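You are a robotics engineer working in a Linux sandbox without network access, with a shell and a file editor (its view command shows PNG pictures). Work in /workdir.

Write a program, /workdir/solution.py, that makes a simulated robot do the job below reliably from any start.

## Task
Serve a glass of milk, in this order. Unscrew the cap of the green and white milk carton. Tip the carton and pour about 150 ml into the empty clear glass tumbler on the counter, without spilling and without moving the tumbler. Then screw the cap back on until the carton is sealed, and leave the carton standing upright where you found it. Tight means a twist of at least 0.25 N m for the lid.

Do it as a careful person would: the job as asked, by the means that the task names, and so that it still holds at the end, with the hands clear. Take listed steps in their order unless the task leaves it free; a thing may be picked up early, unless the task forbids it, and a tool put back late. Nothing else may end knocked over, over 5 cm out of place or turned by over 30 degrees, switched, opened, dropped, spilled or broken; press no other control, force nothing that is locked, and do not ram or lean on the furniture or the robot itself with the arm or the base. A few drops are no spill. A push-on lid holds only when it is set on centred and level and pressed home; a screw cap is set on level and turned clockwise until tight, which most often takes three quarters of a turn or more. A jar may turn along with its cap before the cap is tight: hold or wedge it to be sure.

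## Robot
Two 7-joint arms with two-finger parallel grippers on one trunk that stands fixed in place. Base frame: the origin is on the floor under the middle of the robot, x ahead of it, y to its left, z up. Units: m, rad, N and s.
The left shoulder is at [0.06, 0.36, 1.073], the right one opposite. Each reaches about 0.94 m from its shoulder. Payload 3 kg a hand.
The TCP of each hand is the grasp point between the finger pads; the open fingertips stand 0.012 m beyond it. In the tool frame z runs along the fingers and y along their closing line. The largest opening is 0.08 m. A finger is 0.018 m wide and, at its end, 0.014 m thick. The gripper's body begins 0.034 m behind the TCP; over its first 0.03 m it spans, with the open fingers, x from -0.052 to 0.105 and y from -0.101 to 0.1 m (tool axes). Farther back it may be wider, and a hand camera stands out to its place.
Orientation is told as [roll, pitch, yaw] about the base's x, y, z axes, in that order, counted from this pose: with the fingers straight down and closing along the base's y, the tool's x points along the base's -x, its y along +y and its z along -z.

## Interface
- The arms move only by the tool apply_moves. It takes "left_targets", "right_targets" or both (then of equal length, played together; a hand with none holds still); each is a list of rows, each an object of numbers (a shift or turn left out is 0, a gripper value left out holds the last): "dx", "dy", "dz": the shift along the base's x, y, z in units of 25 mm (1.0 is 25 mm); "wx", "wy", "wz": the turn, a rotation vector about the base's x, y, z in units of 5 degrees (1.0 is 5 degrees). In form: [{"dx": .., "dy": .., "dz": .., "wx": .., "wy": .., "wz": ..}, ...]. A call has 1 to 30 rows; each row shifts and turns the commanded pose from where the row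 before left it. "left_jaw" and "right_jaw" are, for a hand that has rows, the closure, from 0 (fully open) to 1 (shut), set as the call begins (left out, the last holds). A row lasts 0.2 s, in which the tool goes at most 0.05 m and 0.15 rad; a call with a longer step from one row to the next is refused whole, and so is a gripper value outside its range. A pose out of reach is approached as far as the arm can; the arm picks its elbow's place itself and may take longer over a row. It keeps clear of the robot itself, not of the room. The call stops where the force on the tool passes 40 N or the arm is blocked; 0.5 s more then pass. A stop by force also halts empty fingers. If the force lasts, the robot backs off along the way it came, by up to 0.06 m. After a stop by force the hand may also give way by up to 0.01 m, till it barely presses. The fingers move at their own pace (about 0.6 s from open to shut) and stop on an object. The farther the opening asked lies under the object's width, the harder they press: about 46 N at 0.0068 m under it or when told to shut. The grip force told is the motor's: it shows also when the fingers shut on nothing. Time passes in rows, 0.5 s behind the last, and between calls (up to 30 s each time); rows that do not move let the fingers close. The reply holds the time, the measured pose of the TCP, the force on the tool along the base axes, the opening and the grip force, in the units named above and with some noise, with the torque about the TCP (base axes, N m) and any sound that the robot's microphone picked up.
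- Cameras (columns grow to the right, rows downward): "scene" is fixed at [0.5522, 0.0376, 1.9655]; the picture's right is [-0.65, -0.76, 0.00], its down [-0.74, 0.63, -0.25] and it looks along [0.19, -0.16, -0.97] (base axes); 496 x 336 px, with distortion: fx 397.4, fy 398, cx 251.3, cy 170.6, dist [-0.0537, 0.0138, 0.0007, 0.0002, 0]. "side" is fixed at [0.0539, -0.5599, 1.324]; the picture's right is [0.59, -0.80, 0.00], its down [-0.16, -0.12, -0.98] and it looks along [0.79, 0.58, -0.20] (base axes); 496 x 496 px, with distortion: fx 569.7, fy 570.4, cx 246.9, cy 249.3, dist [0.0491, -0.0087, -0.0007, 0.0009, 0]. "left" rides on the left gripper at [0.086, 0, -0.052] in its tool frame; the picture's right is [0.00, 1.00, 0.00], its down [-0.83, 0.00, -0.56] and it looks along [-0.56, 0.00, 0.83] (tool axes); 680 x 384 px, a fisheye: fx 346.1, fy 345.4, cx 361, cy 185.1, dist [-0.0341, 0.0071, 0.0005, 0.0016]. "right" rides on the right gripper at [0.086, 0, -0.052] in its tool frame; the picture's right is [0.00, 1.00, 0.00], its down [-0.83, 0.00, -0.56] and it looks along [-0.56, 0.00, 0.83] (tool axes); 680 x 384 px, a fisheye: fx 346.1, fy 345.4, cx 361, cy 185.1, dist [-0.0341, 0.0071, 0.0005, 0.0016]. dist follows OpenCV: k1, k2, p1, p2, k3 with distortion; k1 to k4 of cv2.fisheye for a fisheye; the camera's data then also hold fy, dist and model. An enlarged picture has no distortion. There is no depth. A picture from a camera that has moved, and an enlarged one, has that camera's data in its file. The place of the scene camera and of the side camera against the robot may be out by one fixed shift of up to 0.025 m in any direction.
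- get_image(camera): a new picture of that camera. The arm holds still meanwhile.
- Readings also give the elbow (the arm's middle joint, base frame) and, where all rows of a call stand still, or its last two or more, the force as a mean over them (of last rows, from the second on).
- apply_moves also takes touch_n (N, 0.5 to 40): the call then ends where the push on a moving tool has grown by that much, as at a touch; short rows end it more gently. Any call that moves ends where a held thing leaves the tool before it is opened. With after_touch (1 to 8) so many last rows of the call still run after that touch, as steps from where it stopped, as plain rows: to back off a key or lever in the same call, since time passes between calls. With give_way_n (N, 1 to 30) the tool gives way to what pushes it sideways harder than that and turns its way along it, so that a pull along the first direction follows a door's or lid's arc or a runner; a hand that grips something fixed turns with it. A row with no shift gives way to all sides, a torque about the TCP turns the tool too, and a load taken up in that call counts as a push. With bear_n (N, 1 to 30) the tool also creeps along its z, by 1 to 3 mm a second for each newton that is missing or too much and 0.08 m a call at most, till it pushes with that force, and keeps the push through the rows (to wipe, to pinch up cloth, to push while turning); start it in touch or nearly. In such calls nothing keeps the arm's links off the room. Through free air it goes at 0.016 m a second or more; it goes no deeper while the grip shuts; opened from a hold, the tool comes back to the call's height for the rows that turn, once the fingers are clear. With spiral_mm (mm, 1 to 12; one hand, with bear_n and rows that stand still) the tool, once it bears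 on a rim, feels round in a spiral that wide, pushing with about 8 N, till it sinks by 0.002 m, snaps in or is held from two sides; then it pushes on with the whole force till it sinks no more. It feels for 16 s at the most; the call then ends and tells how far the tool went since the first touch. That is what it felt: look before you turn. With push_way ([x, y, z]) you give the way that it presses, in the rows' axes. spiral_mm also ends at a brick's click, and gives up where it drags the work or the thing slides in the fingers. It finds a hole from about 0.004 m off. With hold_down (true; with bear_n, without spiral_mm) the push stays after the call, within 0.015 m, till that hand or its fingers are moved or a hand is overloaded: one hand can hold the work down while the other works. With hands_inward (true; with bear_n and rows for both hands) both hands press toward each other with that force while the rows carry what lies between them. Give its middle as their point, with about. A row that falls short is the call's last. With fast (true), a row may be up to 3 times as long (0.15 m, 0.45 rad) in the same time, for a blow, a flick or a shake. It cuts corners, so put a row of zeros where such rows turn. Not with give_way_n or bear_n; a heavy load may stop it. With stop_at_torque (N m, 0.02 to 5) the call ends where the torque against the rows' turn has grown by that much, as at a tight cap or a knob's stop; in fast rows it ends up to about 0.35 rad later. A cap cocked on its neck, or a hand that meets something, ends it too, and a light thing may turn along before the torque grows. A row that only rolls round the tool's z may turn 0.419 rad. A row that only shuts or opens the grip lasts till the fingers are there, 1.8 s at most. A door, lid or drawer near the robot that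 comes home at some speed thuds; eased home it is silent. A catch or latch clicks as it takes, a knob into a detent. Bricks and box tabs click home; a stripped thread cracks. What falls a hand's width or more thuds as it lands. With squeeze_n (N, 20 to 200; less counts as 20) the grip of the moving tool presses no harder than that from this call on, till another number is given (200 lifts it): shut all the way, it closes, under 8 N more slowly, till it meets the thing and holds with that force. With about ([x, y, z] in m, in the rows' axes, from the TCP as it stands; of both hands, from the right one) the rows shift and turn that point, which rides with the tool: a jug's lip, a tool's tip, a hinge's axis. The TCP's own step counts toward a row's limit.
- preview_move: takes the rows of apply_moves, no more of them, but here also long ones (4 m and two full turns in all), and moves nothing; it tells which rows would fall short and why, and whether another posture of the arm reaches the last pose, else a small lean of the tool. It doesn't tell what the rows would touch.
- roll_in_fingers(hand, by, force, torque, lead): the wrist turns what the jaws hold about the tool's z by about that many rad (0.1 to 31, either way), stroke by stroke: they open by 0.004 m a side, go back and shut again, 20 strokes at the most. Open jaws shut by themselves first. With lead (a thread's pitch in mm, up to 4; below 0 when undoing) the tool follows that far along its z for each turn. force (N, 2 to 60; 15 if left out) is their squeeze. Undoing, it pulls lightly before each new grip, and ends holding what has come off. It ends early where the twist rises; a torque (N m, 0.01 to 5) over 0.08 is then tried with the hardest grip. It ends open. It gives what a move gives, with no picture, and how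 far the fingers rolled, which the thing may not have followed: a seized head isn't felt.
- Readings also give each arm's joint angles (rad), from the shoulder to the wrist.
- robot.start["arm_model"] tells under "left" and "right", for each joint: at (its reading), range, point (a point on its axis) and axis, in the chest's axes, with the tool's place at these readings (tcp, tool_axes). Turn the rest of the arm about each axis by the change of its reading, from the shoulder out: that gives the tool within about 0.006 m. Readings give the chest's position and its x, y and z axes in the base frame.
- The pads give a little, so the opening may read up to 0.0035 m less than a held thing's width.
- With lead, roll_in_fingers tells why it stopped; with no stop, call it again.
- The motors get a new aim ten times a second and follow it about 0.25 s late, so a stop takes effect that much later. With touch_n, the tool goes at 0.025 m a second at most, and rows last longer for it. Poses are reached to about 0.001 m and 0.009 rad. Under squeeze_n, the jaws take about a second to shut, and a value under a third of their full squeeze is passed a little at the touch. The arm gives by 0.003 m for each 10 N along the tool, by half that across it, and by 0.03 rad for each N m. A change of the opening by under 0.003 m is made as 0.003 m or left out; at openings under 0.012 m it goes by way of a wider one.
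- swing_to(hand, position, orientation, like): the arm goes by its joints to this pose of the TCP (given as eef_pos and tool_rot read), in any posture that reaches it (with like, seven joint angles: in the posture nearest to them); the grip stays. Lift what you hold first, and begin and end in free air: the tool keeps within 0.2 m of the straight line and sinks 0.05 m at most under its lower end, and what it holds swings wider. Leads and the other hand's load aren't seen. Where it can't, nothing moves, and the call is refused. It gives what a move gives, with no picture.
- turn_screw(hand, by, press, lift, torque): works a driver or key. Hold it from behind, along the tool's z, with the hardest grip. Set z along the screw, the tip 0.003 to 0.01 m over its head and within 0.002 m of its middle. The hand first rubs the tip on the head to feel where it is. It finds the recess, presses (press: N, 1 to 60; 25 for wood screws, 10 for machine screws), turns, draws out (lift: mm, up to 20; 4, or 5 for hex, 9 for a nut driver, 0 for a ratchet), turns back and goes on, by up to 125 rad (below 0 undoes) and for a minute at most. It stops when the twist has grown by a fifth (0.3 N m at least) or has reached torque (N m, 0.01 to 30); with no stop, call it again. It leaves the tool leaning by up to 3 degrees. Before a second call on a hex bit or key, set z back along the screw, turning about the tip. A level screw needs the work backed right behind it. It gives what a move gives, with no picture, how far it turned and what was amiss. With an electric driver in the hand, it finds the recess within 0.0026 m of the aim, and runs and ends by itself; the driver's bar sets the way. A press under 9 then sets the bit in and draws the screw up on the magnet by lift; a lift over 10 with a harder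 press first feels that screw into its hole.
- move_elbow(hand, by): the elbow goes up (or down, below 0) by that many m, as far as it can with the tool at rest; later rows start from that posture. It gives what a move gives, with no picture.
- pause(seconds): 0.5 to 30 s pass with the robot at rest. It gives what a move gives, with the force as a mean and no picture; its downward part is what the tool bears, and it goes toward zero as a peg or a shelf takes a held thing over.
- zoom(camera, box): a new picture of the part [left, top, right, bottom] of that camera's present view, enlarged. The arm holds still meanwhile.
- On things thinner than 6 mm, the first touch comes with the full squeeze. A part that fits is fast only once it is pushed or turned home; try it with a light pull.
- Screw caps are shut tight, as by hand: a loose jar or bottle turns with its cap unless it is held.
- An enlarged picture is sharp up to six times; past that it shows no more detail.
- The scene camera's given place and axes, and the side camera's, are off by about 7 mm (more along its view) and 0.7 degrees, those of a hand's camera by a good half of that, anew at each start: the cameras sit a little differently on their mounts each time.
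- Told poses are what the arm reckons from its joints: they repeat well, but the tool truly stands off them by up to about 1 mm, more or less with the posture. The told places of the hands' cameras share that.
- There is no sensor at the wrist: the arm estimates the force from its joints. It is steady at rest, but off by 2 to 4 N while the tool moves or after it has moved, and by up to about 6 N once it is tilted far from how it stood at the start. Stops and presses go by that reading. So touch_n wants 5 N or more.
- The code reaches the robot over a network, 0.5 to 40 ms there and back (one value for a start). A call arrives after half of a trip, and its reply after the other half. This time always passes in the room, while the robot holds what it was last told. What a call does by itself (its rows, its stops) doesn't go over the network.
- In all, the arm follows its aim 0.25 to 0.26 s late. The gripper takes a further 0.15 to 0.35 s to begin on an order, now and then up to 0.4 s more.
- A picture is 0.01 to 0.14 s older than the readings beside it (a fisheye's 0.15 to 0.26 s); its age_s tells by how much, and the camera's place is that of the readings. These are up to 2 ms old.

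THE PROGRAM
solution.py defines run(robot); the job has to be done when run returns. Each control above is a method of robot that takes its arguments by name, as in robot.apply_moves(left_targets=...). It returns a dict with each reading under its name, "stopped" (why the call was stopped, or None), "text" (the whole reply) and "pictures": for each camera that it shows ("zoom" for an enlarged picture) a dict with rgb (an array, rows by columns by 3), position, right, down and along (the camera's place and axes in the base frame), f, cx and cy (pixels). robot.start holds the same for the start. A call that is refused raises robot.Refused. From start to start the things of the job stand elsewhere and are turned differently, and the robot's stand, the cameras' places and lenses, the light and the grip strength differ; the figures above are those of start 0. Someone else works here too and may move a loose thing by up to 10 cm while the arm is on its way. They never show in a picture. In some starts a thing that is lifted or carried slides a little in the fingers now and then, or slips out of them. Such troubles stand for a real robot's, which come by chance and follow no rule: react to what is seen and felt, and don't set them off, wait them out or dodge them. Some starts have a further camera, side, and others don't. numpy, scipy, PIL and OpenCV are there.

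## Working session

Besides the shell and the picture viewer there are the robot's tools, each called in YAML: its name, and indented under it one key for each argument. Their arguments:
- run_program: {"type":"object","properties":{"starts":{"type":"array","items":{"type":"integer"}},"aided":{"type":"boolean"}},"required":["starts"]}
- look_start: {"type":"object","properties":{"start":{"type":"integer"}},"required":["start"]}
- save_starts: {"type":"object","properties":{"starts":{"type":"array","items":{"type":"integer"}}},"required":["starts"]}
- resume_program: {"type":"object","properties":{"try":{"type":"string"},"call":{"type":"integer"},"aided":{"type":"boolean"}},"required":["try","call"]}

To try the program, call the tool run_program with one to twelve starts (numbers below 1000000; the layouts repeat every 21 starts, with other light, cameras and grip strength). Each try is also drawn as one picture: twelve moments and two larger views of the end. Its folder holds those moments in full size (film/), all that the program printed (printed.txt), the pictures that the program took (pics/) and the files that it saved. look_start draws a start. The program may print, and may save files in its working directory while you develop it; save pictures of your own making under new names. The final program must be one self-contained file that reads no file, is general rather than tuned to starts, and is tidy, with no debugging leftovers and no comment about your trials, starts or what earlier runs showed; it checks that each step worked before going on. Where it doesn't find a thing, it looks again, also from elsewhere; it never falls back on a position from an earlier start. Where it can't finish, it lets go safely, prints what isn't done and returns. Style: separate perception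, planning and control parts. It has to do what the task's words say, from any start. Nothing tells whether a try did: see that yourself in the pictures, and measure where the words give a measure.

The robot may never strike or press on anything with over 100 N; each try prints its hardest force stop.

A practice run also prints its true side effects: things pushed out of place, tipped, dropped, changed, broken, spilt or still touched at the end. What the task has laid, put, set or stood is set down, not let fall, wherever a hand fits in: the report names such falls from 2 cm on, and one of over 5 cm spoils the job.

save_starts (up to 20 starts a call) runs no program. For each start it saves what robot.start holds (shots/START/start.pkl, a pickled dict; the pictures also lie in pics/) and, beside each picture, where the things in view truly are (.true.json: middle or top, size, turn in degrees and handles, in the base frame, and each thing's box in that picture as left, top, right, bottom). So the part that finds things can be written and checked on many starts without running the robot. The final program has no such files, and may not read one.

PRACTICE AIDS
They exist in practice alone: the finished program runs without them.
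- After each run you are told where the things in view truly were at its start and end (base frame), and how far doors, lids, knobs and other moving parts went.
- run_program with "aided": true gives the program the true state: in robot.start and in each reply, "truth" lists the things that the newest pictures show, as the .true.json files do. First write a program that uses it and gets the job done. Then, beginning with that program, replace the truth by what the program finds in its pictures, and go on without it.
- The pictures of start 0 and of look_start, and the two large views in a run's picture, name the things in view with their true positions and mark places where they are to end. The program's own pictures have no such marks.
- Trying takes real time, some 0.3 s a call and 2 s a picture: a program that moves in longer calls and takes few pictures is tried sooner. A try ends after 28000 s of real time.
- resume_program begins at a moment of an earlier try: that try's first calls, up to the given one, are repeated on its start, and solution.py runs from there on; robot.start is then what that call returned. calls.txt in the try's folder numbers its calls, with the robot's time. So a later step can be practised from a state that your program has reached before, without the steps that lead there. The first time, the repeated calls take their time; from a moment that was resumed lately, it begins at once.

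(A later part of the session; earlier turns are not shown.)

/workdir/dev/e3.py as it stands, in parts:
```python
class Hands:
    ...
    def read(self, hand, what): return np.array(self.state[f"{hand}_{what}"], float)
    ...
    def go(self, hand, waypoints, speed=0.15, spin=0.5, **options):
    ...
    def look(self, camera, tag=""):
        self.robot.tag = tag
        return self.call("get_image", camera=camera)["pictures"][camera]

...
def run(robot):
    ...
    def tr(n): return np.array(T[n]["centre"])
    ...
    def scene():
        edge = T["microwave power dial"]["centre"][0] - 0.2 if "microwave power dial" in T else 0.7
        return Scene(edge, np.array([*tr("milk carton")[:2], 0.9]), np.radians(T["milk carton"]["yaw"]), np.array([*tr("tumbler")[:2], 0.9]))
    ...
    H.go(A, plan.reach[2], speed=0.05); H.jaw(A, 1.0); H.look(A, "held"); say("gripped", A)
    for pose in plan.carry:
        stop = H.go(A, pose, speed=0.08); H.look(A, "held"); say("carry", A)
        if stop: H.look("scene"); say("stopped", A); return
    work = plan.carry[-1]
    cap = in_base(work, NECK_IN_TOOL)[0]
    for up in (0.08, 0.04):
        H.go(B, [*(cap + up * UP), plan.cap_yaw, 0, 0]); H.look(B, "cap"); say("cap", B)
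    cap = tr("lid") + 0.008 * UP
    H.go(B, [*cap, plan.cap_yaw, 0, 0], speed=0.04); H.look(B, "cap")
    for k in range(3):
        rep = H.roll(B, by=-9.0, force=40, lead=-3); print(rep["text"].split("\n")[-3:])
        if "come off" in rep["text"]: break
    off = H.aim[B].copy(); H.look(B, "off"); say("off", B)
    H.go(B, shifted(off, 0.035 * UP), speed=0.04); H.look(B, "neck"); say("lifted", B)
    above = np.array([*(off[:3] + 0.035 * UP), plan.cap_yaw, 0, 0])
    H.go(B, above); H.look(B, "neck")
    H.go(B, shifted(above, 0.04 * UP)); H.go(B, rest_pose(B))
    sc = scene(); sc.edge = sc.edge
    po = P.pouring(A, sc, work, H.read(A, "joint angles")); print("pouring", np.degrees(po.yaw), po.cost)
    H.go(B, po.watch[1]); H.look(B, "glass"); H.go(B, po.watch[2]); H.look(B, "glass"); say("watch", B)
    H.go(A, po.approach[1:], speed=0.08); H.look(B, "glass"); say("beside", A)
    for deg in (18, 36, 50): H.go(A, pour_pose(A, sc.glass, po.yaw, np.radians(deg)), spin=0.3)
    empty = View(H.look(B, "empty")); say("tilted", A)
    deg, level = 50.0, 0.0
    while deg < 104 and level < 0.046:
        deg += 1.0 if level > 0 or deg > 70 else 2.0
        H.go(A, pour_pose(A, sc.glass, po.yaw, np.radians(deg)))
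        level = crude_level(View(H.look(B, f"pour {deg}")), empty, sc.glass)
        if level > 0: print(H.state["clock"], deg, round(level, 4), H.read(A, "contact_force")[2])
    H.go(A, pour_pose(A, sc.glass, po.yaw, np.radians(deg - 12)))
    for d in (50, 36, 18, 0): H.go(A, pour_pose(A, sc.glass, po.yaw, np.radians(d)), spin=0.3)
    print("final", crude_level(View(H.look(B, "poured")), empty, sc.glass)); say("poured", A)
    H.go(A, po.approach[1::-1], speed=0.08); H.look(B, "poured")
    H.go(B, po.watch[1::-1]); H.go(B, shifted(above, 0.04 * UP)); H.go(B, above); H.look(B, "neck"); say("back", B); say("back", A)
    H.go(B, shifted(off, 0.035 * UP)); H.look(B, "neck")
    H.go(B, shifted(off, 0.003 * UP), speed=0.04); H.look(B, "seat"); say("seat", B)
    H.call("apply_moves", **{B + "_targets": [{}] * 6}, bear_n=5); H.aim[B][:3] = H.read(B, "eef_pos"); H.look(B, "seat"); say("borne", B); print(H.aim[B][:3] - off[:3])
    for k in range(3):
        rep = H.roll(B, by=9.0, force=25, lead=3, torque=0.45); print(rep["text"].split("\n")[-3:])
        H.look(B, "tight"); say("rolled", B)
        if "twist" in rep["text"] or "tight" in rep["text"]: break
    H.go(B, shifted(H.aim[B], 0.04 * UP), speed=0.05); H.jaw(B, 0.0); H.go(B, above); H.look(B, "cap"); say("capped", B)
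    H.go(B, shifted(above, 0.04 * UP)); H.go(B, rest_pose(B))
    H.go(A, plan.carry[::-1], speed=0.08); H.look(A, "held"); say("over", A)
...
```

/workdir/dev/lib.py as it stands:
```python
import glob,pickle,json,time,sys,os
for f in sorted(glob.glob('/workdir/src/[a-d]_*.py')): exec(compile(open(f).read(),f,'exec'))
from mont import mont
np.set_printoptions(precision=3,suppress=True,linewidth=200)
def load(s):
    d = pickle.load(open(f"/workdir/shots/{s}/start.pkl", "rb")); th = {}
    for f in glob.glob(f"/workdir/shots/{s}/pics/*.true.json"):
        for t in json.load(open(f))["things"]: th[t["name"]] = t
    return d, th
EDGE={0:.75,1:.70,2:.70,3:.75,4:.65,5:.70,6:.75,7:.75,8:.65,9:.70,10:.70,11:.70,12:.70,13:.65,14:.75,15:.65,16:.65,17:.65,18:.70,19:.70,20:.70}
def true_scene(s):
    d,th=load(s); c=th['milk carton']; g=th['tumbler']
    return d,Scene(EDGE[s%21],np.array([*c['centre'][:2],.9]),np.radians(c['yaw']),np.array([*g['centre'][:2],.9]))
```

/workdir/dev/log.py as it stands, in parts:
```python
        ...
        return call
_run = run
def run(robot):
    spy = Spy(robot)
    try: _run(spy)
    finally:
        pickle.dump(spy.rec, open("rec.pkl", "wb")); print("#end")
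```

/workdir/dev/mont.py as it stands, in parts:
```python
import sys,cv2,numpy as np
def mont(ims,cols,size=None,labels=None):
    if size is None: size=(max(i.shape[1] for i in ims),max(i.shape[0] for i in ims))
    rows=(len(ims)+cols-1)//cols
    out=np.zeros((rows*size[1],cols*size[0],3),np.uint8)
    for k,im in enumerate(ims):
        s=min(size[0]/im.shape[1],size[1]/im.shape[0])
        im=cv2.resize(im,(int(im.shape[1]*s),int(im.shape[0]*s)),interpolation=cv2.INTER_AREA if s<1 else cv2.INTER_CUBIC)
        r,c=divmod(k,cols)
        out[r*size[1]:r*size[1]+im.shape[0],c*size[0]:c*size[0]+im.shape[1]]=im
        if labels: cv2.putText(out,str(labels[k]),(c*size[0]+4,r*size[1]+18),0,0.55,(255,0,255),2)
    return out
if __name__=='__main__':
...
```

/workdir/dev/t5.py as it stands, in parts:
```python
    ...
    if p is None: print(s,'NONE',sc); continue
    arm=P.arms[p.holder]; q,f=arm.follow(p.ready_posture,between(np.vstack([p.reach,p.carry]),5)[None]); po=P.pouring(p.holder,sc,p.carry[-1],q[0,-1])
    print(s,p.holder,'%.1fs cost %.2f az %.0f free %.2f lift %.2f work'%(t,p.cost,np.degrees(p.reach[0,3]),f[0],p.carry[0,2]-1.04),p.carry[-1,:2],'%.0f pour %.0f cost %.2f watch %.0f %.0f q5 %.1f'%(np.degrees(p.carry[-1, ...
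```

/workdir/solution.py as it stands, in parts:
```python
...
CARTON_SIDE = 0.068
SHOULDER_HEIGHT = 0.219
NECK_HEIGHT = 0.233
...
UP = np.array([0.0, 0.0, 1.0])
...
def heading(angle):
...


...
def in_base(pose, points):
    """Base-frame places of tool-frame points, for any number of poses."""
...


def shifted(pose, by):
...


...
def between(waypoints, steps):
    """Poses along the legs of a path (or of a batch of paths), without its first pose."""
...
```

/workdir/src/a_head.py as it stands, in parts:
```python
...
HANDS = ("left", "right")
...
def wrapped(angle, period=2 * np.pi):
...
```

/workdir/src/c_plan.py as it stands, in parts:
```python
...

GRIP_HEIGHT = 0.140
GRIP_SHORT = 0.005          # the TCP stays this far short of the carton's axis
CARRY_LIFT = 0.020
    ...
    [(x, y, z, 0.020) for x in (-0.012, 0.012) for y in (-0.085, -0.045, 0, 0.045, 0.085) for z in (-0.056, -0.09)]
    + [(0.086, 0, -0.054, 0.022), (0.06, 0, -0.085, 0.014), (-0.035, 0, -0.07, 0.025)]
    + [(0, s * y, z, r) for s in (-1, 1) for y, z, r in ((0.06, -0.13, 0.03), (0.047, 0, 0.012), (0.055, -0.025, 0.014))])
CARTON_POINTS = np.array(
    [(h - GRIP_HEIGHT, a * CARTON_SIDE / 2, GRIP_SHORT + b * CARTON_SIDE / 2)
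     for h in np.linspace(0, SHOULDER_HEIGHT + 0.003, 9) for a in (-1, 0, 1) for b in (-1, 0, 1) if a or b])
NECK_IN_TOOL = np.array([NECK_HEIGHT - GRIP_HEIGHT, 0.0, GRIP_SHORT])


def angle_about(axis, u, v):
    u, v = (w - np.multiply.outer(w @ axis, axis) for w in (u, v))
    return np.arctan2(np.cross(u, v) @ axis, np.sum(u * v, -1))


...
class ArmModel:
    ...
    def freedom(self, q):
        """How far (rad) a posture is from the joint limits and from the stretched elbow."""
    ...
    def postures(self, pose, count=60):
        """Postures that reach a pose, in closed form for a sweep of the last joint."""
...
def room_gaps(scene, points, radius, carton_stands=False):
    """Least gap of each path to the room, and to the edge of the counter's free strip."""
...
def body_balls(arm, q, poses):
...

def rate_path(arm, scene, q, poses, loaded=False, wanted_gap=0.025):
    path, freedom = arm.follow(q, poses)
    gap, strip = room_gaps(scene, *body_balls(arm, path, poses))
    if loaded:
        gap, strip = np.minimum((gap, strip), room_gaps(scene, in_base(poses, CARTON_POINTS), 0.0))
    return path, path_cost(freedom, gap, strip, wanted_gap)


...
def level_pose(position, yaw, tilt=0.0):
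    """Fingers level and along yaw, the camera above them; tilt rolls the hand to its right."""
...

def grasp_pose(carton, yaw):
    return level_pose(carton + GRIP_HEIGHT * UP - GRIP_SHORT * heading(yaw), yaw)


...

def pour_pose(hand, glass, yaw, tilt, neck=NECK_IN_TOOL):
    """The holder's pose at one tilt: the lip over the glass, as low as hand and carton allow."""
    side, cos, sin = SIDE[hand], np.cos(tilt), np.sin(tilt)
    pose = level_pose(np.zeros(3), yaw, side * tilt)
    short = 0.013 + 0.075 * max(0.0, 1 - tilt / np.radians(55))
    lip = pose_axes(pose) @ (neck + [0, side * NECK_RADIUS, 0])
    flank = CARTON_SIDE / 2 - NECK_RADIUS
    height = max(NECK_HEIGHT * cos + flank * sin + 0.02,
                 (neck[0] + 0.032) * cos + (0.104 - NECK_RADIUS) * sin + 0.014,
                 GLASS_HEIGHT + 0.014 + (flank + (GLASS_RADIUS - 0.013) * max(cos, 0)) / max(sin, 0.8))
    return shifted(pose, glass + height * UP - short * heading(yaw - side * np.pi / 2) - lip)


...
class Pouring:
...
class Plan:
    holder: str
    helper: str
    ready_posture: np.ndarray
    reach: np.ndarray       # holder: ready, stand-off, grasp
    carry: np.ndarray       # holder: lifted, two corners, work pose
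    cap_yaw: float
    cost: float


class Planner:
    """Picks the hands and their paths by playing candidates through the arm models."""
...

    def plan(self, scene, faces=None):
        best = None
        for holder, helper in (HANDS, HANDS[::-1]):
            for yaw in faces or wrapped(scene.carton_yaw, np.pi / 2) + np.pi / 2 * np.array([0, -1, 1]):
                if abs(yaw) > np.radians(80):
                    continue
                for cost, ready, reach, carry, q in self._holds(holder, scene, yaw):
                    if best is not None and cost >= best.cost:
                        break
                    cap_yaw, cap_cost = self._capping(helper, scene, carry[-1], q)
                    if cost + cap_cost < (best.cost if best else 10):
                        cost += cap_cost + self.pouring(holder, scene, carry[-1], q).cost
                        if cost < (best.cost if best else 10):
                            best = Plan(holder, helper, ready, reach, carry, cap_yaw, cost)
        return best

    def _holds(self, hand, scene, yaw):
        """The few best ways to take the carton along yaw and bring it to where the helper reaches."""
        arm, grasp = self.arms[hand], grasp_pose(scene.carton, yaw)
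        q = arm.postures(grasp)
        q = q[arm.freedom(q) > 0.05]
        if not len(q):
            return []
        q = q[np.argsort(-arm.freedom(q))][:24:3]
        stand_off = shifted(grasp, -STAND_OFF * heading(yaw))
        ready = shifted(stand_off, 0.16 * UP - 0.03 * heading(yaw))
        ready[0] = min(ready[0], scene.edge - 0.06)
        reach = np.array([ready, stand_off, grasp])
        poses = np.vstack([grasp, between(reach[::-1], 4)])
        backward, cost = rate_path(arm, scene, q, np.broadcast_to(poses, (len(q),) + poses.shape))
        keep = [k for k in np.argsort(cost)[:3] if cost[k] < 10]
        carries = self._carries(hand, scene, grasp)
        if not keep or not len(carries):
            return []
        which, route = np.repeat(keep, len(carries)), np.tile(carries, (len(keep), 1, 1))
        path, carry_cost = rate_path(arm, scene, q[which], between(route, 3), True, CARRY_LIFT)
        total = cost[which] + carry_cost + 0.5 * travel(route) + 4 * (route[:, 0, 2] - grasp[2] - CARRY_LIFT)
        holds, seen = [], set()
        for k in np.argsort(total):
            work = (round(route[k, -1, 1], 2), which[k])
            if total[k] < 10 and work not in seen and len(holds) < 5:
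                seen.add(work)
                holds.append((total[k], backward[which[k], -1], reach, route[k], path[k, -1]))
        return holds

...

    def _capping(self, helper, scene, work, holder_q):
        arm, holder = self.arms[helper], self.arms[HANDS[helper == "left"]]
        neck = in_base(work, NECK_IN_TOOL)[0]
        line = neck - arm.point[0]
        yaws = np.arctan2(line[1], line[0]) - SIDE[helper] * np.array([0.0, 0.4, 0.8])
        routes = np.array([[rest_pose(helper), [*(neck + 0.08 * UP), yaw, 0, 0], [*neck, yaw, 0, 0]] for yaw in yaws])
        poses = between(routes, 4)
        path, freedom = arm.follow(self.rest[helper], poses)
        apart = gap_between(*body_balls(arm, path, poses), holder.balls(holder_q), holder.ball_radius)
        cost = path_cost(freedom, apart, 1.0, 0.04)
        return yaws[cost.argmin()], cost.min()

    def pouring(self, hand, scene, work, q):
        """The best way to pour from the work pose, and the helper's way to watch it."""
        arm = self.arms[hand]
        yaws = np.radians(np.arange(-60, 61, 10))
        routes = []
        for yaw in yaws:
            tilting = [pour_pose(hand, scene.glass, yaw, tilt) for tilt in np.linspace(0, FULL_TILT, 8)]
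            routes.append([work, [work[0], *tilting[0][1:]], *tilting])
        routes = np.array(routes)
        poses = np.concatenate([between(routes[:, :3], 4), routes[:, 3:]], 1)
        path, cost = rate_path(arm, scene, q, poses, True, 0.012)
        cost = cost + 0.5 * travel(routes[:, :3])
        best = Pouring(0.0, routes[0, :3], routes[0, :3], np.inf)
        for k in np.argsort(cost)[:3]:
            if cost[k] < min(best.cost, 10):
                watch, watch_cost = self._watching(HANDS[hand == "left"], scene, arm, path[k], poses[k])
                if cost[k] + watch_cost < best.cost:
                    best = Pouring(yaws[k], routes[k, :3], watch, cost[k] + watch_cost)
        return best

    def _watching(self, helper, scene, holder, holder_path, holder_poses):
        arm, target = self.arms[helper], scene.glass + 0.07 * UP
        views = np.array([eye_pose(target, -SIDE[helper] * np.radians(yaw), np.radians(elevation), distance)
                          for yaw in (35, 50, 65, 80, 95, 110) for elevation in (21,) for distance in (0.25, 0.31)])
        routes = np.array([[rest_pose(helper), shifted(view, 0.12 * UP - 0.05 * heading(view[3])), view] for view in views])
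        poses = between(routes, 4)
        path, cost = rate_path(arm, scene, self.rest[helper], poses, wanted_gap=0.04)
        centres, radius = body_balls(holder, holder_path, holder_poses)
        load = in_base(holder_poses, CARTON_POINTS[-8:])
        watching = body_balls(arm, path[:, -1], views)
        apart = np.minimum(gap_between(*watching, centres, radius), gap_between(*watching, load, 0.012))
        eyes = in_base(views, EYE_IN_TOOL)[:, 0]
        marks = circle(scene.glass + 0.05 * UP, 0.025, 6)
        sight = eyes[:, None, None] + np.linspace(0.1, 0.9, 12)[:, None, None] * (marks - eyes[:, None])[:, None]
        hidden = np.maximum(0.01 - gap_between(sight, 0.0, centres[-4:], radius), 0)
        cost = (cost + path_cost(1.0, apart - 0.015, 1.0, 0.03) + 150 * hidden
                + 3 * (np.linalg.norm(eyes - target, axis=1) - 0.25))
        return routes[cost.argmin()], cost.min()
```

run_program:
  starts: [1,2]
  aided: true

```text
start 1: the program ran to its end; ended at 263 s after 186 calls; force stops 0; side effects: spilled 368 ml or g; spilled 18 ml, which were soaked up; something was spilt; picture: runs/006_start1/film.png
truly, at the start (base frame, m): milk carton middle [0.739, 0.147, 1.016], turned -105.0 degrees; tumbler middle [0.734, -0.162, 0.946], turned -100.0 degrees; lid middle [0.739, 0.147, 1.131], turned -105.0 degrees
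truly, at the end (base frame, m): milk carton middle [0.737, 0.148, 1.016], turned -105.0 degrees; tumbler middle [0.734, -0.162, 0.946], turned -100.0 degrees; lid middle [0.737, 0.148, 1.131], turned -131.0 degrees
truly, parts that move: microwave door turns from 0 (shut) to 100 (open) degrees: 0 at the start, 0 to 0 on the way, 0 at the end; microwave power dial turns from 0 (shut) to 180 (open) degrees: 180 at the start, 180 to 180 on the way, 180 at the end; microwave timer dial turns from 0 (shut) to 300 (open) degrees: 0 at the start, 0 to 0 on the way, 0 at the end; microwave turntable turns from 0 (shut) to 90 (open) degrees: 0 at the start, 0 to 0 on the way, 0 at the end
arton [ 0.583 -0.06   1.035] -105.0 3 lid [ 0.59  -0.061  1.158] 2 glass [ 0.734 -0.162]
lifted: t=97.7 F [-1.6 -0.2  1. ] w 0.026 carton [ 0.583 -0.06   1.035] -105.0 3 lid [ 0.59  -0.061  1.192] 2 glass [ 0.734 -0.162]
pouring -29.999999999999996 0.4947404695984501
watch: t=114.2 F [-0.5  0.   2.1] w 0.026 carton [ 0.583 -0.06   1.035] -105.0 3 lid [0.702 0.02  1.079] 35 glass [ 0.734 -0.162]
beside: t=120.0 F [-0.1 -3.4 -8.6] w 0.0665 carton [ 0.683 -0.245  1.034] -120.0 5 lid [0.702 0.021 1.08 ] 35 glass [ 0.734 -0.162]
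tilted: t=126.2 F [-1.3 -4.6 -8.1] w 0.0665 carton [ 0.674 -0.263  1.019] -120.0 51 lid [0.702 0.021 1.08 ] 35 glass [ 0.734 -0.162]
final 0.0
poured: t=186.6 F [ 0.4 -3.7 -1.2] w 0.0663 carton [ 0.684 -0.246  1.034] -120.0 5 lid [0.702 0.021 1.08 ] 35 glass [ 0.734 -0.162]
back: t=204.2 F [-1.2  0.2  1. ] w 0.0258 carton [ 0.582 -0.06   1.034] -105.0 5 lid [ 0.59  -0.058  1.193] 0 glass [ 0.734 -0.162]
back: t=204.2 F [-0.1 -3.  -0.7] w 0.0663 carton [ 0.582 -0.06   1.034] -105.0 5 lid [ 0.59  -0.058  1.193] 0 glass [ 0.734 -0.162]
seat: t=210.7 F [-0.6 -0.8 -0.5] w 0.0258 carton [ 0.583 -0.06   1.034] -105.0 5 lid [ 0.59  -0.062  1.16 ] 0 glass [ 0.734 -0.162]
borne: t=212.4 F [-2.3  0.7  5. ] w 0.0258 carton [ 0.582 -0.06   1.033] -105.0 5 lid [ 0.59  -0.062  1.154] 0 glass [ 0.734 -0.162]
[-0.0005 -0.0002 -0.0035]
#169 t=230.6 roll_in_fingers STOP: the twist at the wrist rose to the torque asked for
#169 roll_in_fingers text: fingers rolled: 4.468
#169 roll_in_fingers text: strokes: 3
['fingers rolled: 4.468', 'strokes: 3', 'stopped: the twist at the wrist rose to the torque asked for']
rolled: t=230.6 F [0.3 1.1 0. ] w 0.0413 carton [ 0.584 -0.06   1.034] -105.0 1 lid [ 0.586 -0.061  1.148] 1 glass [ 0.734 -0.162]
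capped: t=239.7 F [ 0.  -1.2  0.3] w 0.08 carton [ 0.584 -0.06   1.034] -105.0 1 lid [ 0.586 -0.061  1.148] 1 glass [ 0.734 -0.162]
over: t=254.0 F [-0.8 -4.7 -1.8] w 0.0663 carton [0.739 0.148 1.033] -105.0 1 lid [0.742 0.147 1.148] 1 glass [ 0.734 -0.162]
#182 t=256.2 apply_moves STOP: stopped in row 8 (right hand): the force on the tool changed by as much as was asked; the commanded pose now lies on the row's line, as far along as the tool got
down: t=256.2 F [-1.2 -4.  -0.1] w 0.0663 carton [0.739 0.148 1.017] -105.0 1 lid [0.741 0.147 1.131] 1 glass [ 0.734 -0.162]
[ 0.0006 -0.0001  0.003 ]
end: t=262.9 F [-1.3 -3.2  1. ] w 0.08 carton [0.737 0.148 1.016] -105.0 0 lid [0.737 0.148 1.131] 0 glass [ 0.734 -0.162]
#end

start 2: the program ran to its end; ended at 250 s after 158 calls; force stops 0; side effects: none; picture: runs/006_start2/film.png
truly, at the start (base frame, m): milk carton middle [0.743, -0.019, 1.016], turned 15.0 degrees; tumbler middle [0.779, -0.161, 0.946], turned -161.0 degrees; lid middle [0.743, -0.019, 1.131], turned 15.0 degrees
truly, at the end (base frame, m): milk carton middle [0.745, -0.019, 1.016], turned 15.0 degrees; tumbler middle [0.779, -0.161, 0.946], turned -161.0 degrees; lid middle [0.745, -0.019, 1.131], turned -5.0 degrees; microwave door middle [0.928, -0.224, 1.041], turned to 0.0 degrees (shut 0.0, open 100.0)
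truly, parts that move: microwave door turns from 0 (shut) to 100 (open) degrees: 0 at the start, 0 to 0 on the way, 0 at the end; microwave power dial turns from 0 (shut) to 180 (open) degrees: 180 at the start, 180 to 180 on the way, 180 at the end; microwave timer dial turns from 0 (shut) to 300 (open) degrees: 0 at the start, 0 to 0 on the way, 0 at the end; microwave turntable turns from 0 (shut) to 90 (open) degrees: 0 at the start, 0 to 0 on the way, 0 at the end
.194] 1 glass [ 0.779 -0.161]
pouring 20.0 0.26352901693409553
watch: t=113.8 F [0.7 0.3 0.3] w 0.026 carton [ 0.585 -0.019  1.037] 15.0 0 lid [ 0.725 -0.276  1.06 ] 34 glass [ 0.779 -0.161]
beside: t=118.7 F [-0.3  0.5 -8.3] w 0.0664 carton [ 0.745 -0.067  1.036] 20.0 0 lid [ 0.725 -0.277  1.06 ] 34 glass [ 0.779 -0.161]
tilted: t=124.8 F [ 1.   1.3 -8.6] w 0.0664 carton [ 0.74  -0.051  1.021] 20.0 50 lid [ 0.725 -0.277  1.06 ] 34 glass [ 0.779 -0.161]
147.9 81.0 0.014 -8.8
149.2 82.0 0.014 -8.9
150.3 83.0 0.016 -8.6
151.5 84.0 0.02 -8.2
152.7 85.0 0.026 -8.1
153.8 86.0 0.032 -7.7
154.9 87.0 0.038 -7.8
156.1 88.0 0.044 -7.7
157.2 89.0 0.051 -6.6
final 0.055000000000000035
poured: t=167.5 F [ 1.5  1.4 -5.4] w 0.0664 carton [ 0.746 -0.067  1.036] 20.0 1 lid [ 0.725 -0.277  1.06 ] 34 glass [ 0.779 -0.161]
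back: t=182.8 F [0.6 0.2 0.7] w 0.026 carton [ 0.585 -0.019  1.036] 15.0 2 lid [ 0.585 -0.02   1.194] 1 glass [ 0.779 -0.161]
back: t=182.8 F [-0.5  2.2 -6.4] w 0.0664 carton [ 0.585 -0.019  1.036] 15.0 2 lid [ 0.585 -0.02   1.194] 1 glass [ 0.779 -0.161]
seat: t=192.9 F [1.6 0.  0.4] w 0.0258 carton [ 0.585 -0.019  1.036] 15.0 2 lid [ 0.584 -0.02   1.161] 1 glass [ 0.779 -0.161]
borne: t=194.6 F [0.2 0.1 4.7] w 0.0258 carton [ 0.585 -0.019  1.035] 15.0 2 lid [ 0.585 -0.019  1.156] 1 glass [ 0.779 -0.161]
[ 0.0002  0.0011 -0.0011]
#141 t=223.3 roll_in_fingers STOP: the twist at the wrist rose to the torque asked for
#141 roll_in_fingers text: fingers rolled: 6.458
#141 roll_in_fingers text: strokes: 4
['fingers rolled: 6.458', 'strokes: 4', 'stopped: the twist at the wrist rose to the torque asked for']
rolled: t=223.3 F [ 2.5 -0.1 -0.5] w 0.0412 carton [ 0.586 -0.019  1.036] 15.0 1 lid [ 0.584 -0.019  1.15 ] 1 glass [ 0.779 -0.161]
capped: t=228.9 F [0.7 1.3 0. ] w 0.0799 carton [ 0.586 -0.019  1.036] 15.0 1 lid [ 0.584 -0.019  1.15 ] 1 glass [ 0.779 -0.161]
over: t=240.6 F [ 0.   1.3 -6.2] w 0.0664 carton [ 0.744 -0.018  1.035] 15.0 1 lid [ 0.742 -0.017  1.15 ] 1 glass [ 0.779 -0.161]
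#154 t=242.9 apply_moves STOP: stopped in row 8 (left hand): the force on the tool changed by as much as was asked; the commanded pose now lies on the row's line, as far along as the tool got
down: t=242.9 F [-0.2  0.7 -4.6] w 0.0664 carton [ 0.744 -0.019  1.017] 15.0 0 lid [ 0.744 -0.019  1.131] 0 glass [ 0.779 -0.161]
[ 0.0008 -0.0001  0.0013]
end: t=249.9 F [0.  1.4 0.1] w 0.0799 carton [ 0.745 -0.019  1.016] 15.0 0 lid [ 0.745 -0.019  1.131] 0 glass [ 0.779 -0.161]
#end
```

```bash
cd /workdir; grep -E "^(start|gripped|carry|cap|off|ready)" runs/006_start1/printed.txt | cut -c1-170; cat >> dev/lib.py <<'E'
def rec(name):
    R=pickle.load(open(f'/workdir/runs/{name}/rec.pkl','rb'))
    for r in R:
        for p in r['pics'].values(): p['rgb']=cv2.imdecode(p['rgb'],1)
    return R
def pics(R,tag): return [(r,next(iter(r['pics'].values()))) for r in R if r['name'] in('get_image','zoom') and r['tag'].startswith(tag)]
def bgr(p): return np.ascontiguousarray(np.clip(p['rgb'] if isinstance(p,dict) else p,0,255).astype(np.uint8)[...,::-1])
def save(ims,cols,size=None,labels=None,f='a'): cv2.imwrite(f'/workdir/v/{f}.png',mont(ims,cols,size,labels))
E
cd dev; python3 - <<'E'
from lib import *
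ims=[];L=[]
for n,ks in(('006_start1',('empty','pour 75','pour 79','pour 82','pour 85','pour 88')),('006_start2',('empty','pour 82','pour 84','pour 86','pour 88','poured'))):
    R=rec(n)
    for k in ks: ims.append(bgr(pics(R,k)[0][1])[10:290,220:500]);L.append(k)
save(ims,6,(320,320),L)
E
```

```text
start: t=0.0 F [0. 0. 0.] w 0.08 carton [0.739 0.147 1.016] -105.0 0 lid [0.739 0.147 1.131] 0 glass [ 0.734 -0.162]
ready: t=38.4 F [ 0.2 -4.2  0.1] w 0.08 carton [0.739 0.147 1.016] -105.0 0 lid [0.739 0.147 1.131] 0 glass [ 0.734 -0.162]
gripped: t=46.2 F [-2.3 -3.7  0.3] w 0.0665 carton [0.739 0.147 1.017] -105.0 0 lid [0.739 0.147 1.131] 0 glass [ 0.734 -0.162]
carry: t=47.5 F [-0.5 -3.7 -9.2] w 0.0665 carton [0.739 0.147 1.036] -105.0 1 lid [0.74  0.148 1.15 ] 1 glass [ 0.734 -0.162]
carry: t=49.2 F [-1.3 -3.7 -9.2] w 0.0665 carton [0.719 0.098 1.036] -105.0 1 lid [0.719 0.099 1.151] 1 glass [ 0.734 -0.162]
carry: t=52.0 F [-0.5 -3.5 -8.3] w 0.0665 carton [0.585 0.098 1.036] -105.0 1 lid [0.585 0.1   1.15 ] 1 glass [ 0.734 -0.162]
carry: t=54.9 F [ 0.2 -3.7 -8.7] w 0.0665 carton [ 0.585 -0.06   1.036] -105.0 1 lid [ 0.585 -0.059  1.15 ] 1 glass [ 0.734 -0.162]
cap: t=59.5 F [-0.7  0.2  1. ] w 0.08 carton [ 0.584 -0.061  1.036] -105.0 1 lid [ 0.586 -0.06   1.15 ] 1 glass [ 0.734 -0.162]
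cap: t=60.8 F [ 0.8 -1.3  1.5] w 0.08 carton [ 0.583 -0.06   1.034] -105.0 4 lid [ 0.591 -0.062  1.148] 4 glass [ 0.734 -0.162]
off: t=95.7 F [-0.8 -0.5 -0.1] w 0.0262 carton [ 0.583 -0.06   1.035] -105.0 3 lid [ 0.59  -0.061  1.158] 2 glass [ 0.734 -0.162]
capped: t=239.7 F [ 0.  -1.2  0.3] w 0.08 carton [ 0.584 -0.06   1.034] -105.0 1 lid [ 0.586 -0.061  1.148] 1 glass [ 0.734 -0.162]
```

View /workdir/v/a.png

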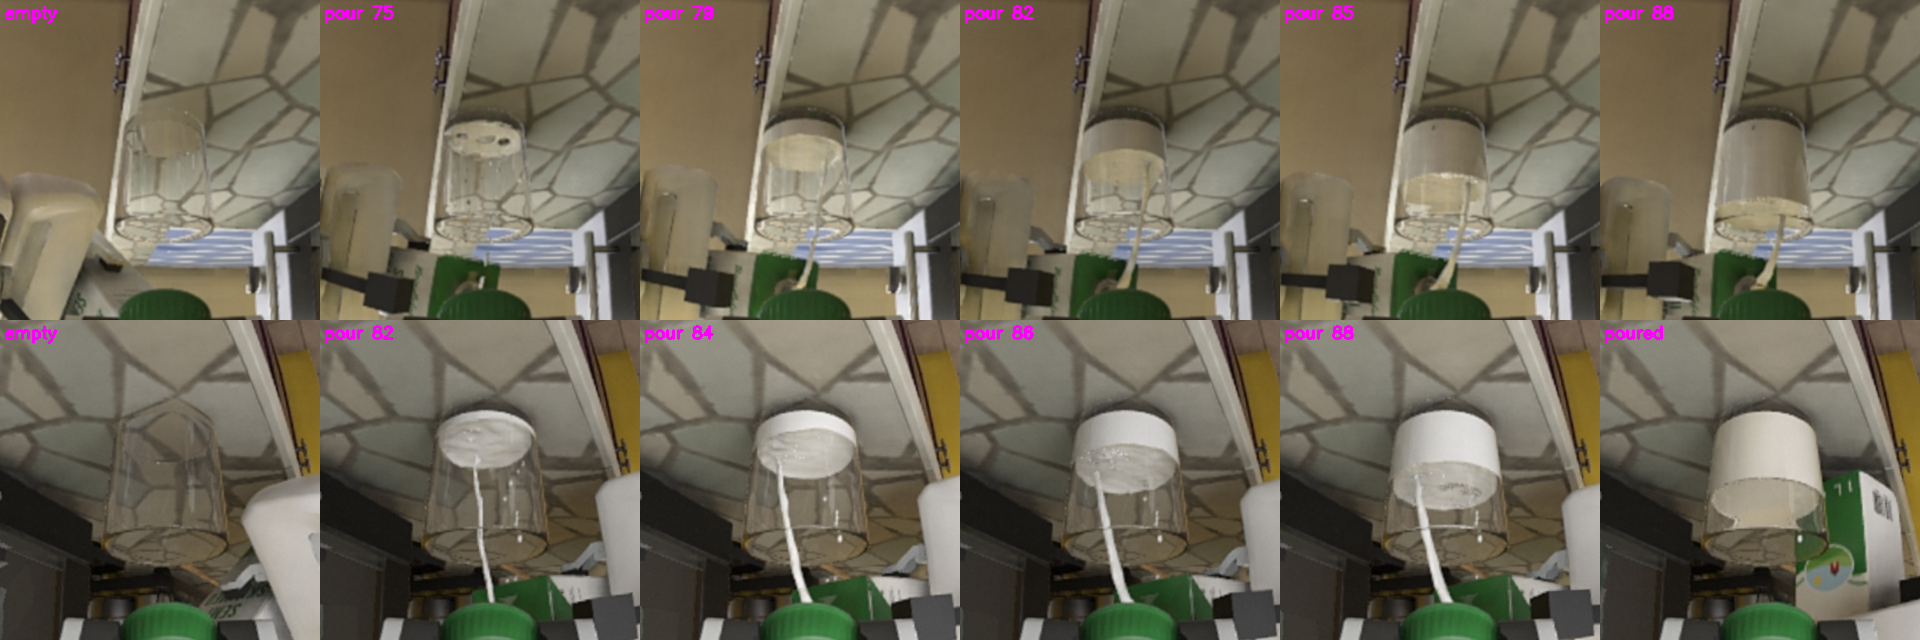

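```bash
cd /workdir/runs; for d in 003_start2 004_start2 005_start2 006_start1 006_start2; do echo $d; ls -l --time-style=full-iso $d | awk '{print $7, $9, $5}' | tr '\n' ';'; echo; ls -l --time-style=full-iso $d/pics/*.png | awk '{print $7}' | sed -n '1p;$p'; done; ls -l --time-style=full-iso /workdir/dev/e1.py /workdir/dev/e2.py; ls 006_start1/pics/*.png | wc -l; ls 006_start2/pics/*.png | wc -l
```

```text
003_start2
  ;00:00:00.000000000 calls.txt 594;08:03:20.519409060 film 4096;00:00:00.000000000 film.png 1399673;08:02:27.135097323 pics 4096;08:02:27.143411457 printed.txt 6810;07:58:48.819327953 solution.py 11832;
00:00:00.000000000
00:00:00.000000000
004_start2
  ;00:00:00.000000000 calls.txt 1431;08:12:53.931383309 film 4096;00:00:00.000000000 film.png 1637499;08:12:07.146268385 pics 4096;08:12:07.159385409 printed.txt 9196;08:04:39.170933767 solution.py 11597;
00:00:00.000000000
00:00:00.000000000
005_start2
  ;00:00:00.000000000 calls.txt 1442;08:33:51.223326845 film 4096;00:00:00.000000000 film.png 1357151;08:32:16.759183365 pics 4096;08:32:16.767331087 printed.txt 7159;08:14:45.950186017 solution.py 11625;
00:00:00.000000000
00:00:00.000000000
006_start1
  ;00:00:00.000000000 calls.txt 4152;09:32:01.463170103 film 4096;00:00:00.000000000 film.png 1637559;09:28:52.360232462 pics 4096;09:28:52.403178593 printed.txt 4373;09:28:52.403178593 rec.pkl 29597931;08:43:08.014504348 solution.py 33523;
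00:00:00.000000000
00:00:00.000000000
006_start2
  ;00:00:00.000000000 calls.txt 3510;09:03:29.119247002 film 4096;00:00:00.000000000 film.png 1574435;09:02:53.541200911 pics 4096;09:02:53.587248598 printed.txt 4596;09:02:53.587248598 rec.pkl 25535991;08:43:08.487306658 solution.py 33523;
00:00:00.000000000
00:00:00.000000000
-rw-r--r-- 1 agent agent 1829 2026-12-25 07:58:11.788403872 +0000 /workdir/dev/e1.py
-rw-r--r-- 1 agent agent 1622 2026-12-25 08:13:39.553277064 +0000 /workdir/dev/e2.py
83
68
```

```bash
cd /workdir/dev; python3 - <<'E'
import re
s=open('../src/c_plan.py').read()
s=s.replace("(0.06, 0, -0.085, 0.014), (-0.035, 0, -0.07, 0.025)]","(0.06, 0, -0.085, 0.014)]\n    + [(-0.038, y, z, 0.014) for y in (-0.01, 0.01) for z in (-0.055, -0.08)]")
open('../src/c_plan.py','w').write(s)
E
cat > t6.py <<'E'
from lib import *
for s in map(int,sys.argv[1:]):
    d,sc=true_scene(s); P=Planner(d); print(s,sc)
    for holder,helper in (HANDS,HANDS[::-1]):
        for yaw in wrapped(sc.carton_yaw,np.pi/2)+np.pi/2*np.array([0,-1,1]):
            if abs(yaw)>1.4: continue
            arm=P.arms[holder]; g=grasp_pose(sc.carton,yaw); q=arm.postures(g)
            if not len(q): continue
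            q=q[arm.freedom(q).argmax()]; print(' ',holder,round(np.degrees(yaw)),'free %.2f'%arm.freedom(q),room_gaps(sc,*body_balls(arm,q[None,None],g[None,None])))
            for cost,ready,reach,carry,q in P._holds(holder,sc,yaw)[:2]:
                po=P.pouring(holder,sc,carry[-1],q); print('     hold %.2f cap %.2f pour %.2f'%(cost,P._capping(helper,sc,carry[-1],q)[1],po.cost),np.degrees(po.yaw),carry[-1,:4])
E
python3 t6.py 4 0 12 20 9 6
```

```text
4 Scene(edge=0.65, carton=array([ 0.823, -0.092,  0.9  ]), carton_yaw=np.float64(1.413716694115407), glass=array([ 0.691, -0.015,  0.9  ]))
  left -9 free 0.65 (array([-0.001]), array([-0.022]))
  right -9 free 0.79 (array([-0.001]), array([-0.022]))
0 Scene(edge=0.75, carton=array([0.795, 0.083, 0.9  ]), carton_yaw=np.float64(-0.17453292519943295), glass=array([ 0.811, -0.273,  0.9  ]))
  left -10 free 0.09 (array([0.089]), array([0.105]))
     hold 3.76 cap 0.00 pour 0.84 0.0 [ 0.58   0.06   1.06  -0.175]
     hold 3.77 cap 0.00 pour 0.80 0.0 [ 0.58  -0.02   1.06  -0.175]
  right -10 free 0.77 (array([0.089]), array([0.105]))
     hold 0.11 cap 0.00 pour 2.36 -40.0 [ 0.58   0.1    1.06  -0.175]
     hold 0.11 cap 0.00 pour 2.35 -40.0 [ 0.58   0.1    1.06  -0.175]
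  right 80 free 0.70 (array([0.048]), array([0.027]))
     hold 0.94 cap 0.00 pour 4.10 20.0 [0.58  0.1   1.06  1.396]
     hold 0.95 cap 0.00 pour 4.68 20.0 [0.58  0.02  1.06  1.396]
12 Scene(edge=0.7, carton=array([0.855, 0.026, 0.9  ]), carton_yaw=np.float64(-0.8028514559173916), glass=array([ 0.833, -0.139,  0.9  ]))
  left 44 free 0.14 (array([0.016]), array([-0.031]))
     hold 5.35 cap 0.00 pour 1.89 40.0 [0.58  0.06  1.06  0.768]
     hold 5.39 cap 0.00 pour 1.83 40.0 [ 0.58  -0.02   1.06   0.768]
  left -46 free 0.75 (array([0.026]), array([-0.032]))
     hold 2.26 cap 0.00 pour inf 0.0 [ 0.58   0.06   1.06  -1.303]
     hold 2.26 cap 0.00 pour inf 0.0 [ 0.58   0.06   1.06  -1.303]
  right 44 free 0.61 (array([0.016]), array([-0.031]))
     hold 2.75 cap 0.00 pour inf 0.0 [ 0.58  -0.06   1.06   1.268]
     hold 2.76 cap 0.00 pour inf 0.0 [0.58  0.02  1.06  1.268]
20 Scene(edge=0.7, carton=array([0.781, 0.103, 0.9  ]), carton_yaw=np.float64(1.4660765716752369), glass=array([ 0.808, -0.237,  0.9  ]))
  left -6 free 0.19 (array([0.088]), array([0.072]))
     hold 2.23 cap 0.00 pour 0.37 0.0 [ 0.58   0.06   1.06  -0.105]
     hold 2.26 cap 0.00 pour 0.37 0.0 [ 0.58   0.06   1.06  -0.105]
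  right -6 free 0.82 (array([0.088]), array([0.072]))
     hold 0.10 cap 0.00 pour 1.93 -40.0 [ 0.58   0.1    1.06  -0.105]
     hold 0.10 cap 0.00 pour 1.92 -40.0 [ 0.58   0.1    1.06  -0.105]
9 Scene(edge=0.7, carton=array([ 0.743, -0.109,  0.9  ]), carton_yaw=np.float64(-0.6283185307179586), glass=array([ 0.873, -0.241,  0.9  ]))
  right -36 free 0.93 (array([0.088]), array([0.086]))
     hold 0.10 cap 0.00 pour 2.24 -40.0 [ 0.58  -0.06   1.06  -0.628]
     hold 0.10 cap 0.00 pour 2.23 -40.0 [ 0.58  -0.06   1.06  -0.628]
  right 54 free 0.87 (array([0.052]), array([0.069]))
     hold 0.14 cap 0.00 pour inf 0.0 [ 0.58  -0.06   1.06   1.442]
     hold 0.14 cap 0.00 pour inf 0.0 [ 0.58  -0.06   1.06   1.442]
6 Scene(edge=0.75, carton=array([0.928, 0.106, 0.9  ]), carton_yaw=np.float64(-2.9845130209103035), glass=array([ 0.918, -0.121,  0.9  ]))
  left 9 free 0.55 (array([0.031]), array([-0.027]))
     hold 2.71 cap 0.00 pour 2.17 10.0 [0.58  0.06  1.06  0.157]
     hold 2.74 cap 0.00 pour 2.13 10.0 [ 0.58  -0.02   1.06   0.157]
```

```bash
cd /workdir/dev; python3 - <<'E'
s=open('../src/c_plan.py').read()
s=s.replace("GRIP_HEIGHT = 0.140\n","GRIP_HEIGHTS = (0.140, 0.153)   # the higher one passes over the glass\n")
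a=s.index("CARTON_POINTS = np.array("); b=s.index("def angle_about")
s=s[:a]+'''CARTON_FROM_NECK = np.array(
    [(h - NECK_HEIGHT, a * CARTON_SIDE / 2, b * CARTON_SIDE / 2)
     for h in np.linspace(0, SHOULDER_HEIGHT + 0.003, 9) for a in (-1, 0, 1) for b in (-1, 0, 1) if a or b])


'''+s[b:]
s=s.replace("def rate_path(arm, scene, q, poses, loaded=False, wanted_gap=0.025):","def rate_path(arm, scene, q, poses, neck=None, wanted_gap=0.025):")
s=s.replace("    if loaded:\n","    if neck is not None:\n").replace("in_base(poses, CARTON_POINTS), 0.0","in_base(poses, neck + CARTON_FROM_NECK), 0.0")
s=s.replace('''def grasp_pose(carton, yaw):
    return level_pose(carton + GRIP_HEIGHT * UP - GRIP_SHORT * heading(yaw), yaw)''','''def grasp_pose(carton, yaw, neck):
    """The grasp that puts the carton's neck at that place in the tool frame."""
    return level_pose(carton + (NECK_HEIGHT - neck[0]) * UP - neck[2] * heading(yaw), yaw)''')
s=s.replace("tilt, neck=NECK_IN_TOOL):","tilt, neck):")
s=s.replace("    helper: str\n","    helper: str\n    neck: np.ndarray        # top of the carton's neck in the holder's tool frame\n")
a=s.index("    def plan(self"); b=s.index("    def _holds")
s=s[:a]+'''    def plan(self, scene):
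        best = None
        square = wrapped(scene.carton_yaw, np.pi / 2) + np.pi / 2 * np.array([0, -1, 1])
        for height, (holder, helper), yaw in itertools.product(GRIP_HEIGHTS, (HANDS, HANDS[::-1]), square):
            neck = np.array([NECK_HEIGHT - height, 0.0, GRIP_SHORT])
            extra = 0.6 * (height > GRIP_HEIGHTS[0])
            if abs(yaw) > np.radians(80) or (best and best.cost < extra + 0.5):
                continue
            for cost, ready, reach, carry, q in self._holds(holder, scene, yaw, neck):
                cap_yaw, cap_cost = self._capping(helper, carry[-1], q, neck)
                cost += extra + cap_cost
                if cost < (best.cost if best else 10):
                    cost += self.pouring(holder, scene, carry[-1], q, neck).cost
                if cost < (best.cost if best else 10):
                    best = Plan(holder, helper, neck, ready, reach, carry, cap_yaw, cost)
        return best

'''+s[b:]
s=s.replace("def _holds(self, hand, scene, yaw):","def _holds(self, hand, scene, yaw, neck):").replace("grasp_pose(scene.carton, yaw)","grasp_pose(scene.carton, yaw, neck)")
s=s.replace("between(route, 3), True, CARRY_LIFT","between(route, 3), neck, CARRY_LIFT").replace("poses, True, 0.012","poses, neck, 0.012")
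s=s.replace("def _capping(self, helper, scene, work, holder_q):","def _capping(self, helper, work, holder_q, neck):").replace("neck = in_base(work, NECK_IN_TOOL)[0]","neck = in_base(work, neck)[0]")
s=s.replace("def pouring(self, hand, scene, work, q):","def pouring(self, hand, scene, work, q, neck):").replace("pour_pose(hand, scene.glass, yaw, tilt)","pour_pose(hand, scene.glass, yaw, tilt, neck)")
s=s.replace("path[k], poses[k])","path[k], poses[k], neck)").replace("holder_path, holder_poses):","holder_path, holder_poses, neck):").replace("CARTON_POINTS[-8:]","neck + CARTON_FROM_NECK[-8:]")
s=s.replace("        return routes[cost.argmin()], cost.min()","        self.dbg=(cost.argmin(),arm.freedom(path[cost.argmin()]).min(),apart[cost.argmin()],hidden[cost.argmin()])\n        return routes[cost.argmin()], cost.min()")
s=s.replace("                    best = Pouring(","                    self.dbg2=(cost[k],arm.freedom(path[k]).min(),watch_cost,self.dbg)\n                    best = Pouring(")
open('../src/c_plan.py','w').write(s)
s=open('t5.py').read().replace("q[0,-1])","q[0,-1],p.neck)").replace("q[0,-1,4]))","q[0,-1,4]),p.neck[0],np.hstack(P.dbg2).round(2))")
open('t5.py','w').write(s)
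s=open('e3.py').read()
s=s.replace("NECK_IN_TOOL","plan.neck").replace('H.read(A, "joint angles")); print("pouring"','H.read(A, "joint angles"), plan.neck); print("pouring"')
import re
s=re.sub(r"pour_pose\(A, sc.glass, po.yaw, (np.radians\([^)]*\))\)",r"pour_pose(A, sc.glass, po.yaw, \1, plan.neck)",s)
s=s.replace("while deg < 104 and","while False and").replace("    H.go(A, pour_pose(A, sc.glass, po.yaw, np.radians(deg - 12), plan.neck))\n","").replace("for d in (50, 36, 18, 0)","for d in (36, 18, 0)")
s=s.replace('''    cap = tr("lid") + 0.008 * UP''','''    cap = tr("lid") + 0.008 * UP''')
s=s.replace('''    H.go(B, shifted(off, 0.035 * UP)); H.look(B, "neck")
    H.go(B, shifted(off, 0.003''','''    H.go(B, shifted(off, 0.035 * UP)); H.look(B, "neck")
    H.go(B, shifted(off, 0.003''')
open('e3.py','w').write(s)
s=open('log.py').read()
s=s.replace("_run = run\n",'''_run = run
_out = open("log.txt", "w"); _print = print
def print(*a): _print(*a, file=_out, flush=True)
''').replace('print("#end")','_print("#end")')
open('log.py','w').write(s)
E
python3 t5.py; cd ..; cat src/[a-c]_*.py dev/e3.py dev/log.py > solution.py
```

```text
0 right 1.6s cost 2.34 az -10 free 0.69 lift 0.02 work [ 0.58 -0.06] -10 pour -50 cost 2.17 watch -80 35 q5 -2.1 0.093 [0.42 0.54 1.75 7.   0.15 0.04 0.  ]
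1 right 0.5s cost 0.67 az -15 free 0.52 lift 0.02 work [ 0.58 -0.06] -15 pour -30 cost 0.49 watch -80 35 q5 -2.1 0.093 [0.31 0.49 0.18 7.   1.02 0.06 0.  ]
2 left 0.3s cost 0.34 az 15 free 0.92 lift 0.02 work [ 0.58 -0.02] 15 pour 20 cost 0.26 watch 65 35 q5 -1.9 0.093 [0.26 0.9  0.   4.   1.02 0.05 0.  ]
3 left 0.5s cost 0.53 az 51 free 0.51 lift 0.02 work [ 0.58 -0.02] 51 pour 20 cost 0.34 watch 65 35 q5 -0.9 0.093 [0.34 0.55 0.   4.   0.86 0.05 0.  ]
4 right 0.7s cost 4.10 az -9 free 0.52 lift 0.03 work [ 0.58 -0.06] -9 pour -10 cost 0.50 watch -80 35 q5 -2.1 0.08000000000000002 [0.5  0.58 0.   6.   0.97 0.08 0.  ]
5 right 0.4s cost 0.70 az -17 free 0.71 lift 0.02 work [ 0.58 -0.06] -17 pour -30 cost 0.53 watch -80 35 q5 -2.0 0.093 [0.33 0.5  0.2  7.   0.79 0.09 0.  ]
6 left 0.6s cost 4.87 az 9 free 0.55 lift 0.02 work [ 0.58 -0.02] 9 pour 10 cost 2.13 watch 50 35 q5 -2.0 0.093 [1.95 0.29 0.18 3.   1.05 0.08 0.  ]
7 right 0.6s cost 0.75 az -21 free 0.46 lift 0.02 work [ 0.58 -0.06] -21 pour -40 cost 0.54 watch -80 35 q5 -2.0 0.093 [0.36 0.53 0.18 7.   0.49 0.08 0.  ]
8 left 0.9s cost 0.58 az 40 free 0.61 lift 0.02 work [ 0.58 -0.1 ] 40 pour 30 cost 0.21 watch 80 35 q5 -2.1 0.093 [0.21 0.64 0.   6.   1.01 0.06 0.  ]
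9 right 1.2s cost 2.33 az -36 free 0.68 lift 0.02 work [ 0.58 -0.06] -36 pour -40 cost 2.23 watch -65 35 q5 -1.9 0.093 [1.34 0.48 0.89 5.   0.5  0.05 0.  ]
10 right 1.2s cost 2.75 az -10 free 0.59 lift 0.02 work [ 0.58 -0.06] -10 pour -40 cost 1.57 watch -80 35 q5 -2.1 0.093 [0.41 0.46 1.15 7.   0.51 0.03 0.  ]
11 left 0.3s cost 0.45 az 34 free 0.55 lift 0.02 work [ 0.58 -0.02] 34 pour 20 cost 0.32 watch 65 35 q5 -0.8 0.093 [0.32 0.49 0.   4.   1.03 0.05 0.  ]
12 left 1.2s cost 7.05 az 44 free 0.15 lift 0.03 work [ 0.58 -0.02] 44 pour 40 cost 1.77 watch 65 35 q5 -0.2 0.08000000000000002 [1.59 0.23 0.18 5.   1.03 0.05 0.  ]
13 left 0.6s cost 0.57 az 41 free 0.67 lift 0.02 work [ 0.58 -0.02] 41 pour 30 cost 0.24 watch 80 35 q5 -0.9 0.093 [ 0.24  0.73 -0.    6.    1.    0.06  0.  ]
14 left 0.6s cost 3.40 az 31 free 0.32 lift 0.02 work [0.58 0.06] 31 pour 30 cost 0.53 watch 50 35 q5 -1.2 0.093 [0.35 0.55 0.18 3.   1.05 0.05 0.  ]
15 left 0.8s cost 2.58 az 39 free 0.61 lift 0.02 work [ 0.58 -0.02] 39 pour 40 cost 0.39 watch 65 35 q5 -0.9 0.093 [0.21 0.68 0.18 5.   0.95 0.06 0.  ]
16 left 0.7s cost 0.72 az -7 free 0.35 lift 0.02 work [ 0.58 -0.02] -7 pour 0 cost 0.27 watch 50 35 q5 -2.2 0.093 [0.27 0.7  0.   2.   0.87 0.05 0.  ]
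17 left 1.3s cost 2.43 az -8 free 0.46 lift 0.02 work [ 0.58 -0.1 ] -8 pour 0 cost 1.98 watch 50 35 q5 -2.0 0.093 [1.98 0.25 0.   2.   1.01 0.05 0.  ]
18 left 0.6s cost 0.63 az 30 free 0.61 lift 0.02 work [ 0.58 -0.02] 30 pour 20 cost 0.27 watch 65 35 q5 -1.1 0.093 [0.27 0.67 0.   4.   1.03 0.05 0.  ]
19 right 0.6s cost 0.70 az -33 free 0.38 lift 0.02 work [ 0.58 -0.06] -33 pour -40 cost 0.27 watch -80 35 q5 -1.0 0.093 [0.25 0.69 0.02 6.   0.97 0.04 0.  ]
20 right 1.2s cost 1.49 az -6 free 0.66 lift 0.02 work [ 0.58 -0.06] -6 pour -50 cost 1.32 watch -80 35 q5 -2.2 0.093 [0.4  0.57 0.92 7.   0.39 0.05 0.  ]
```

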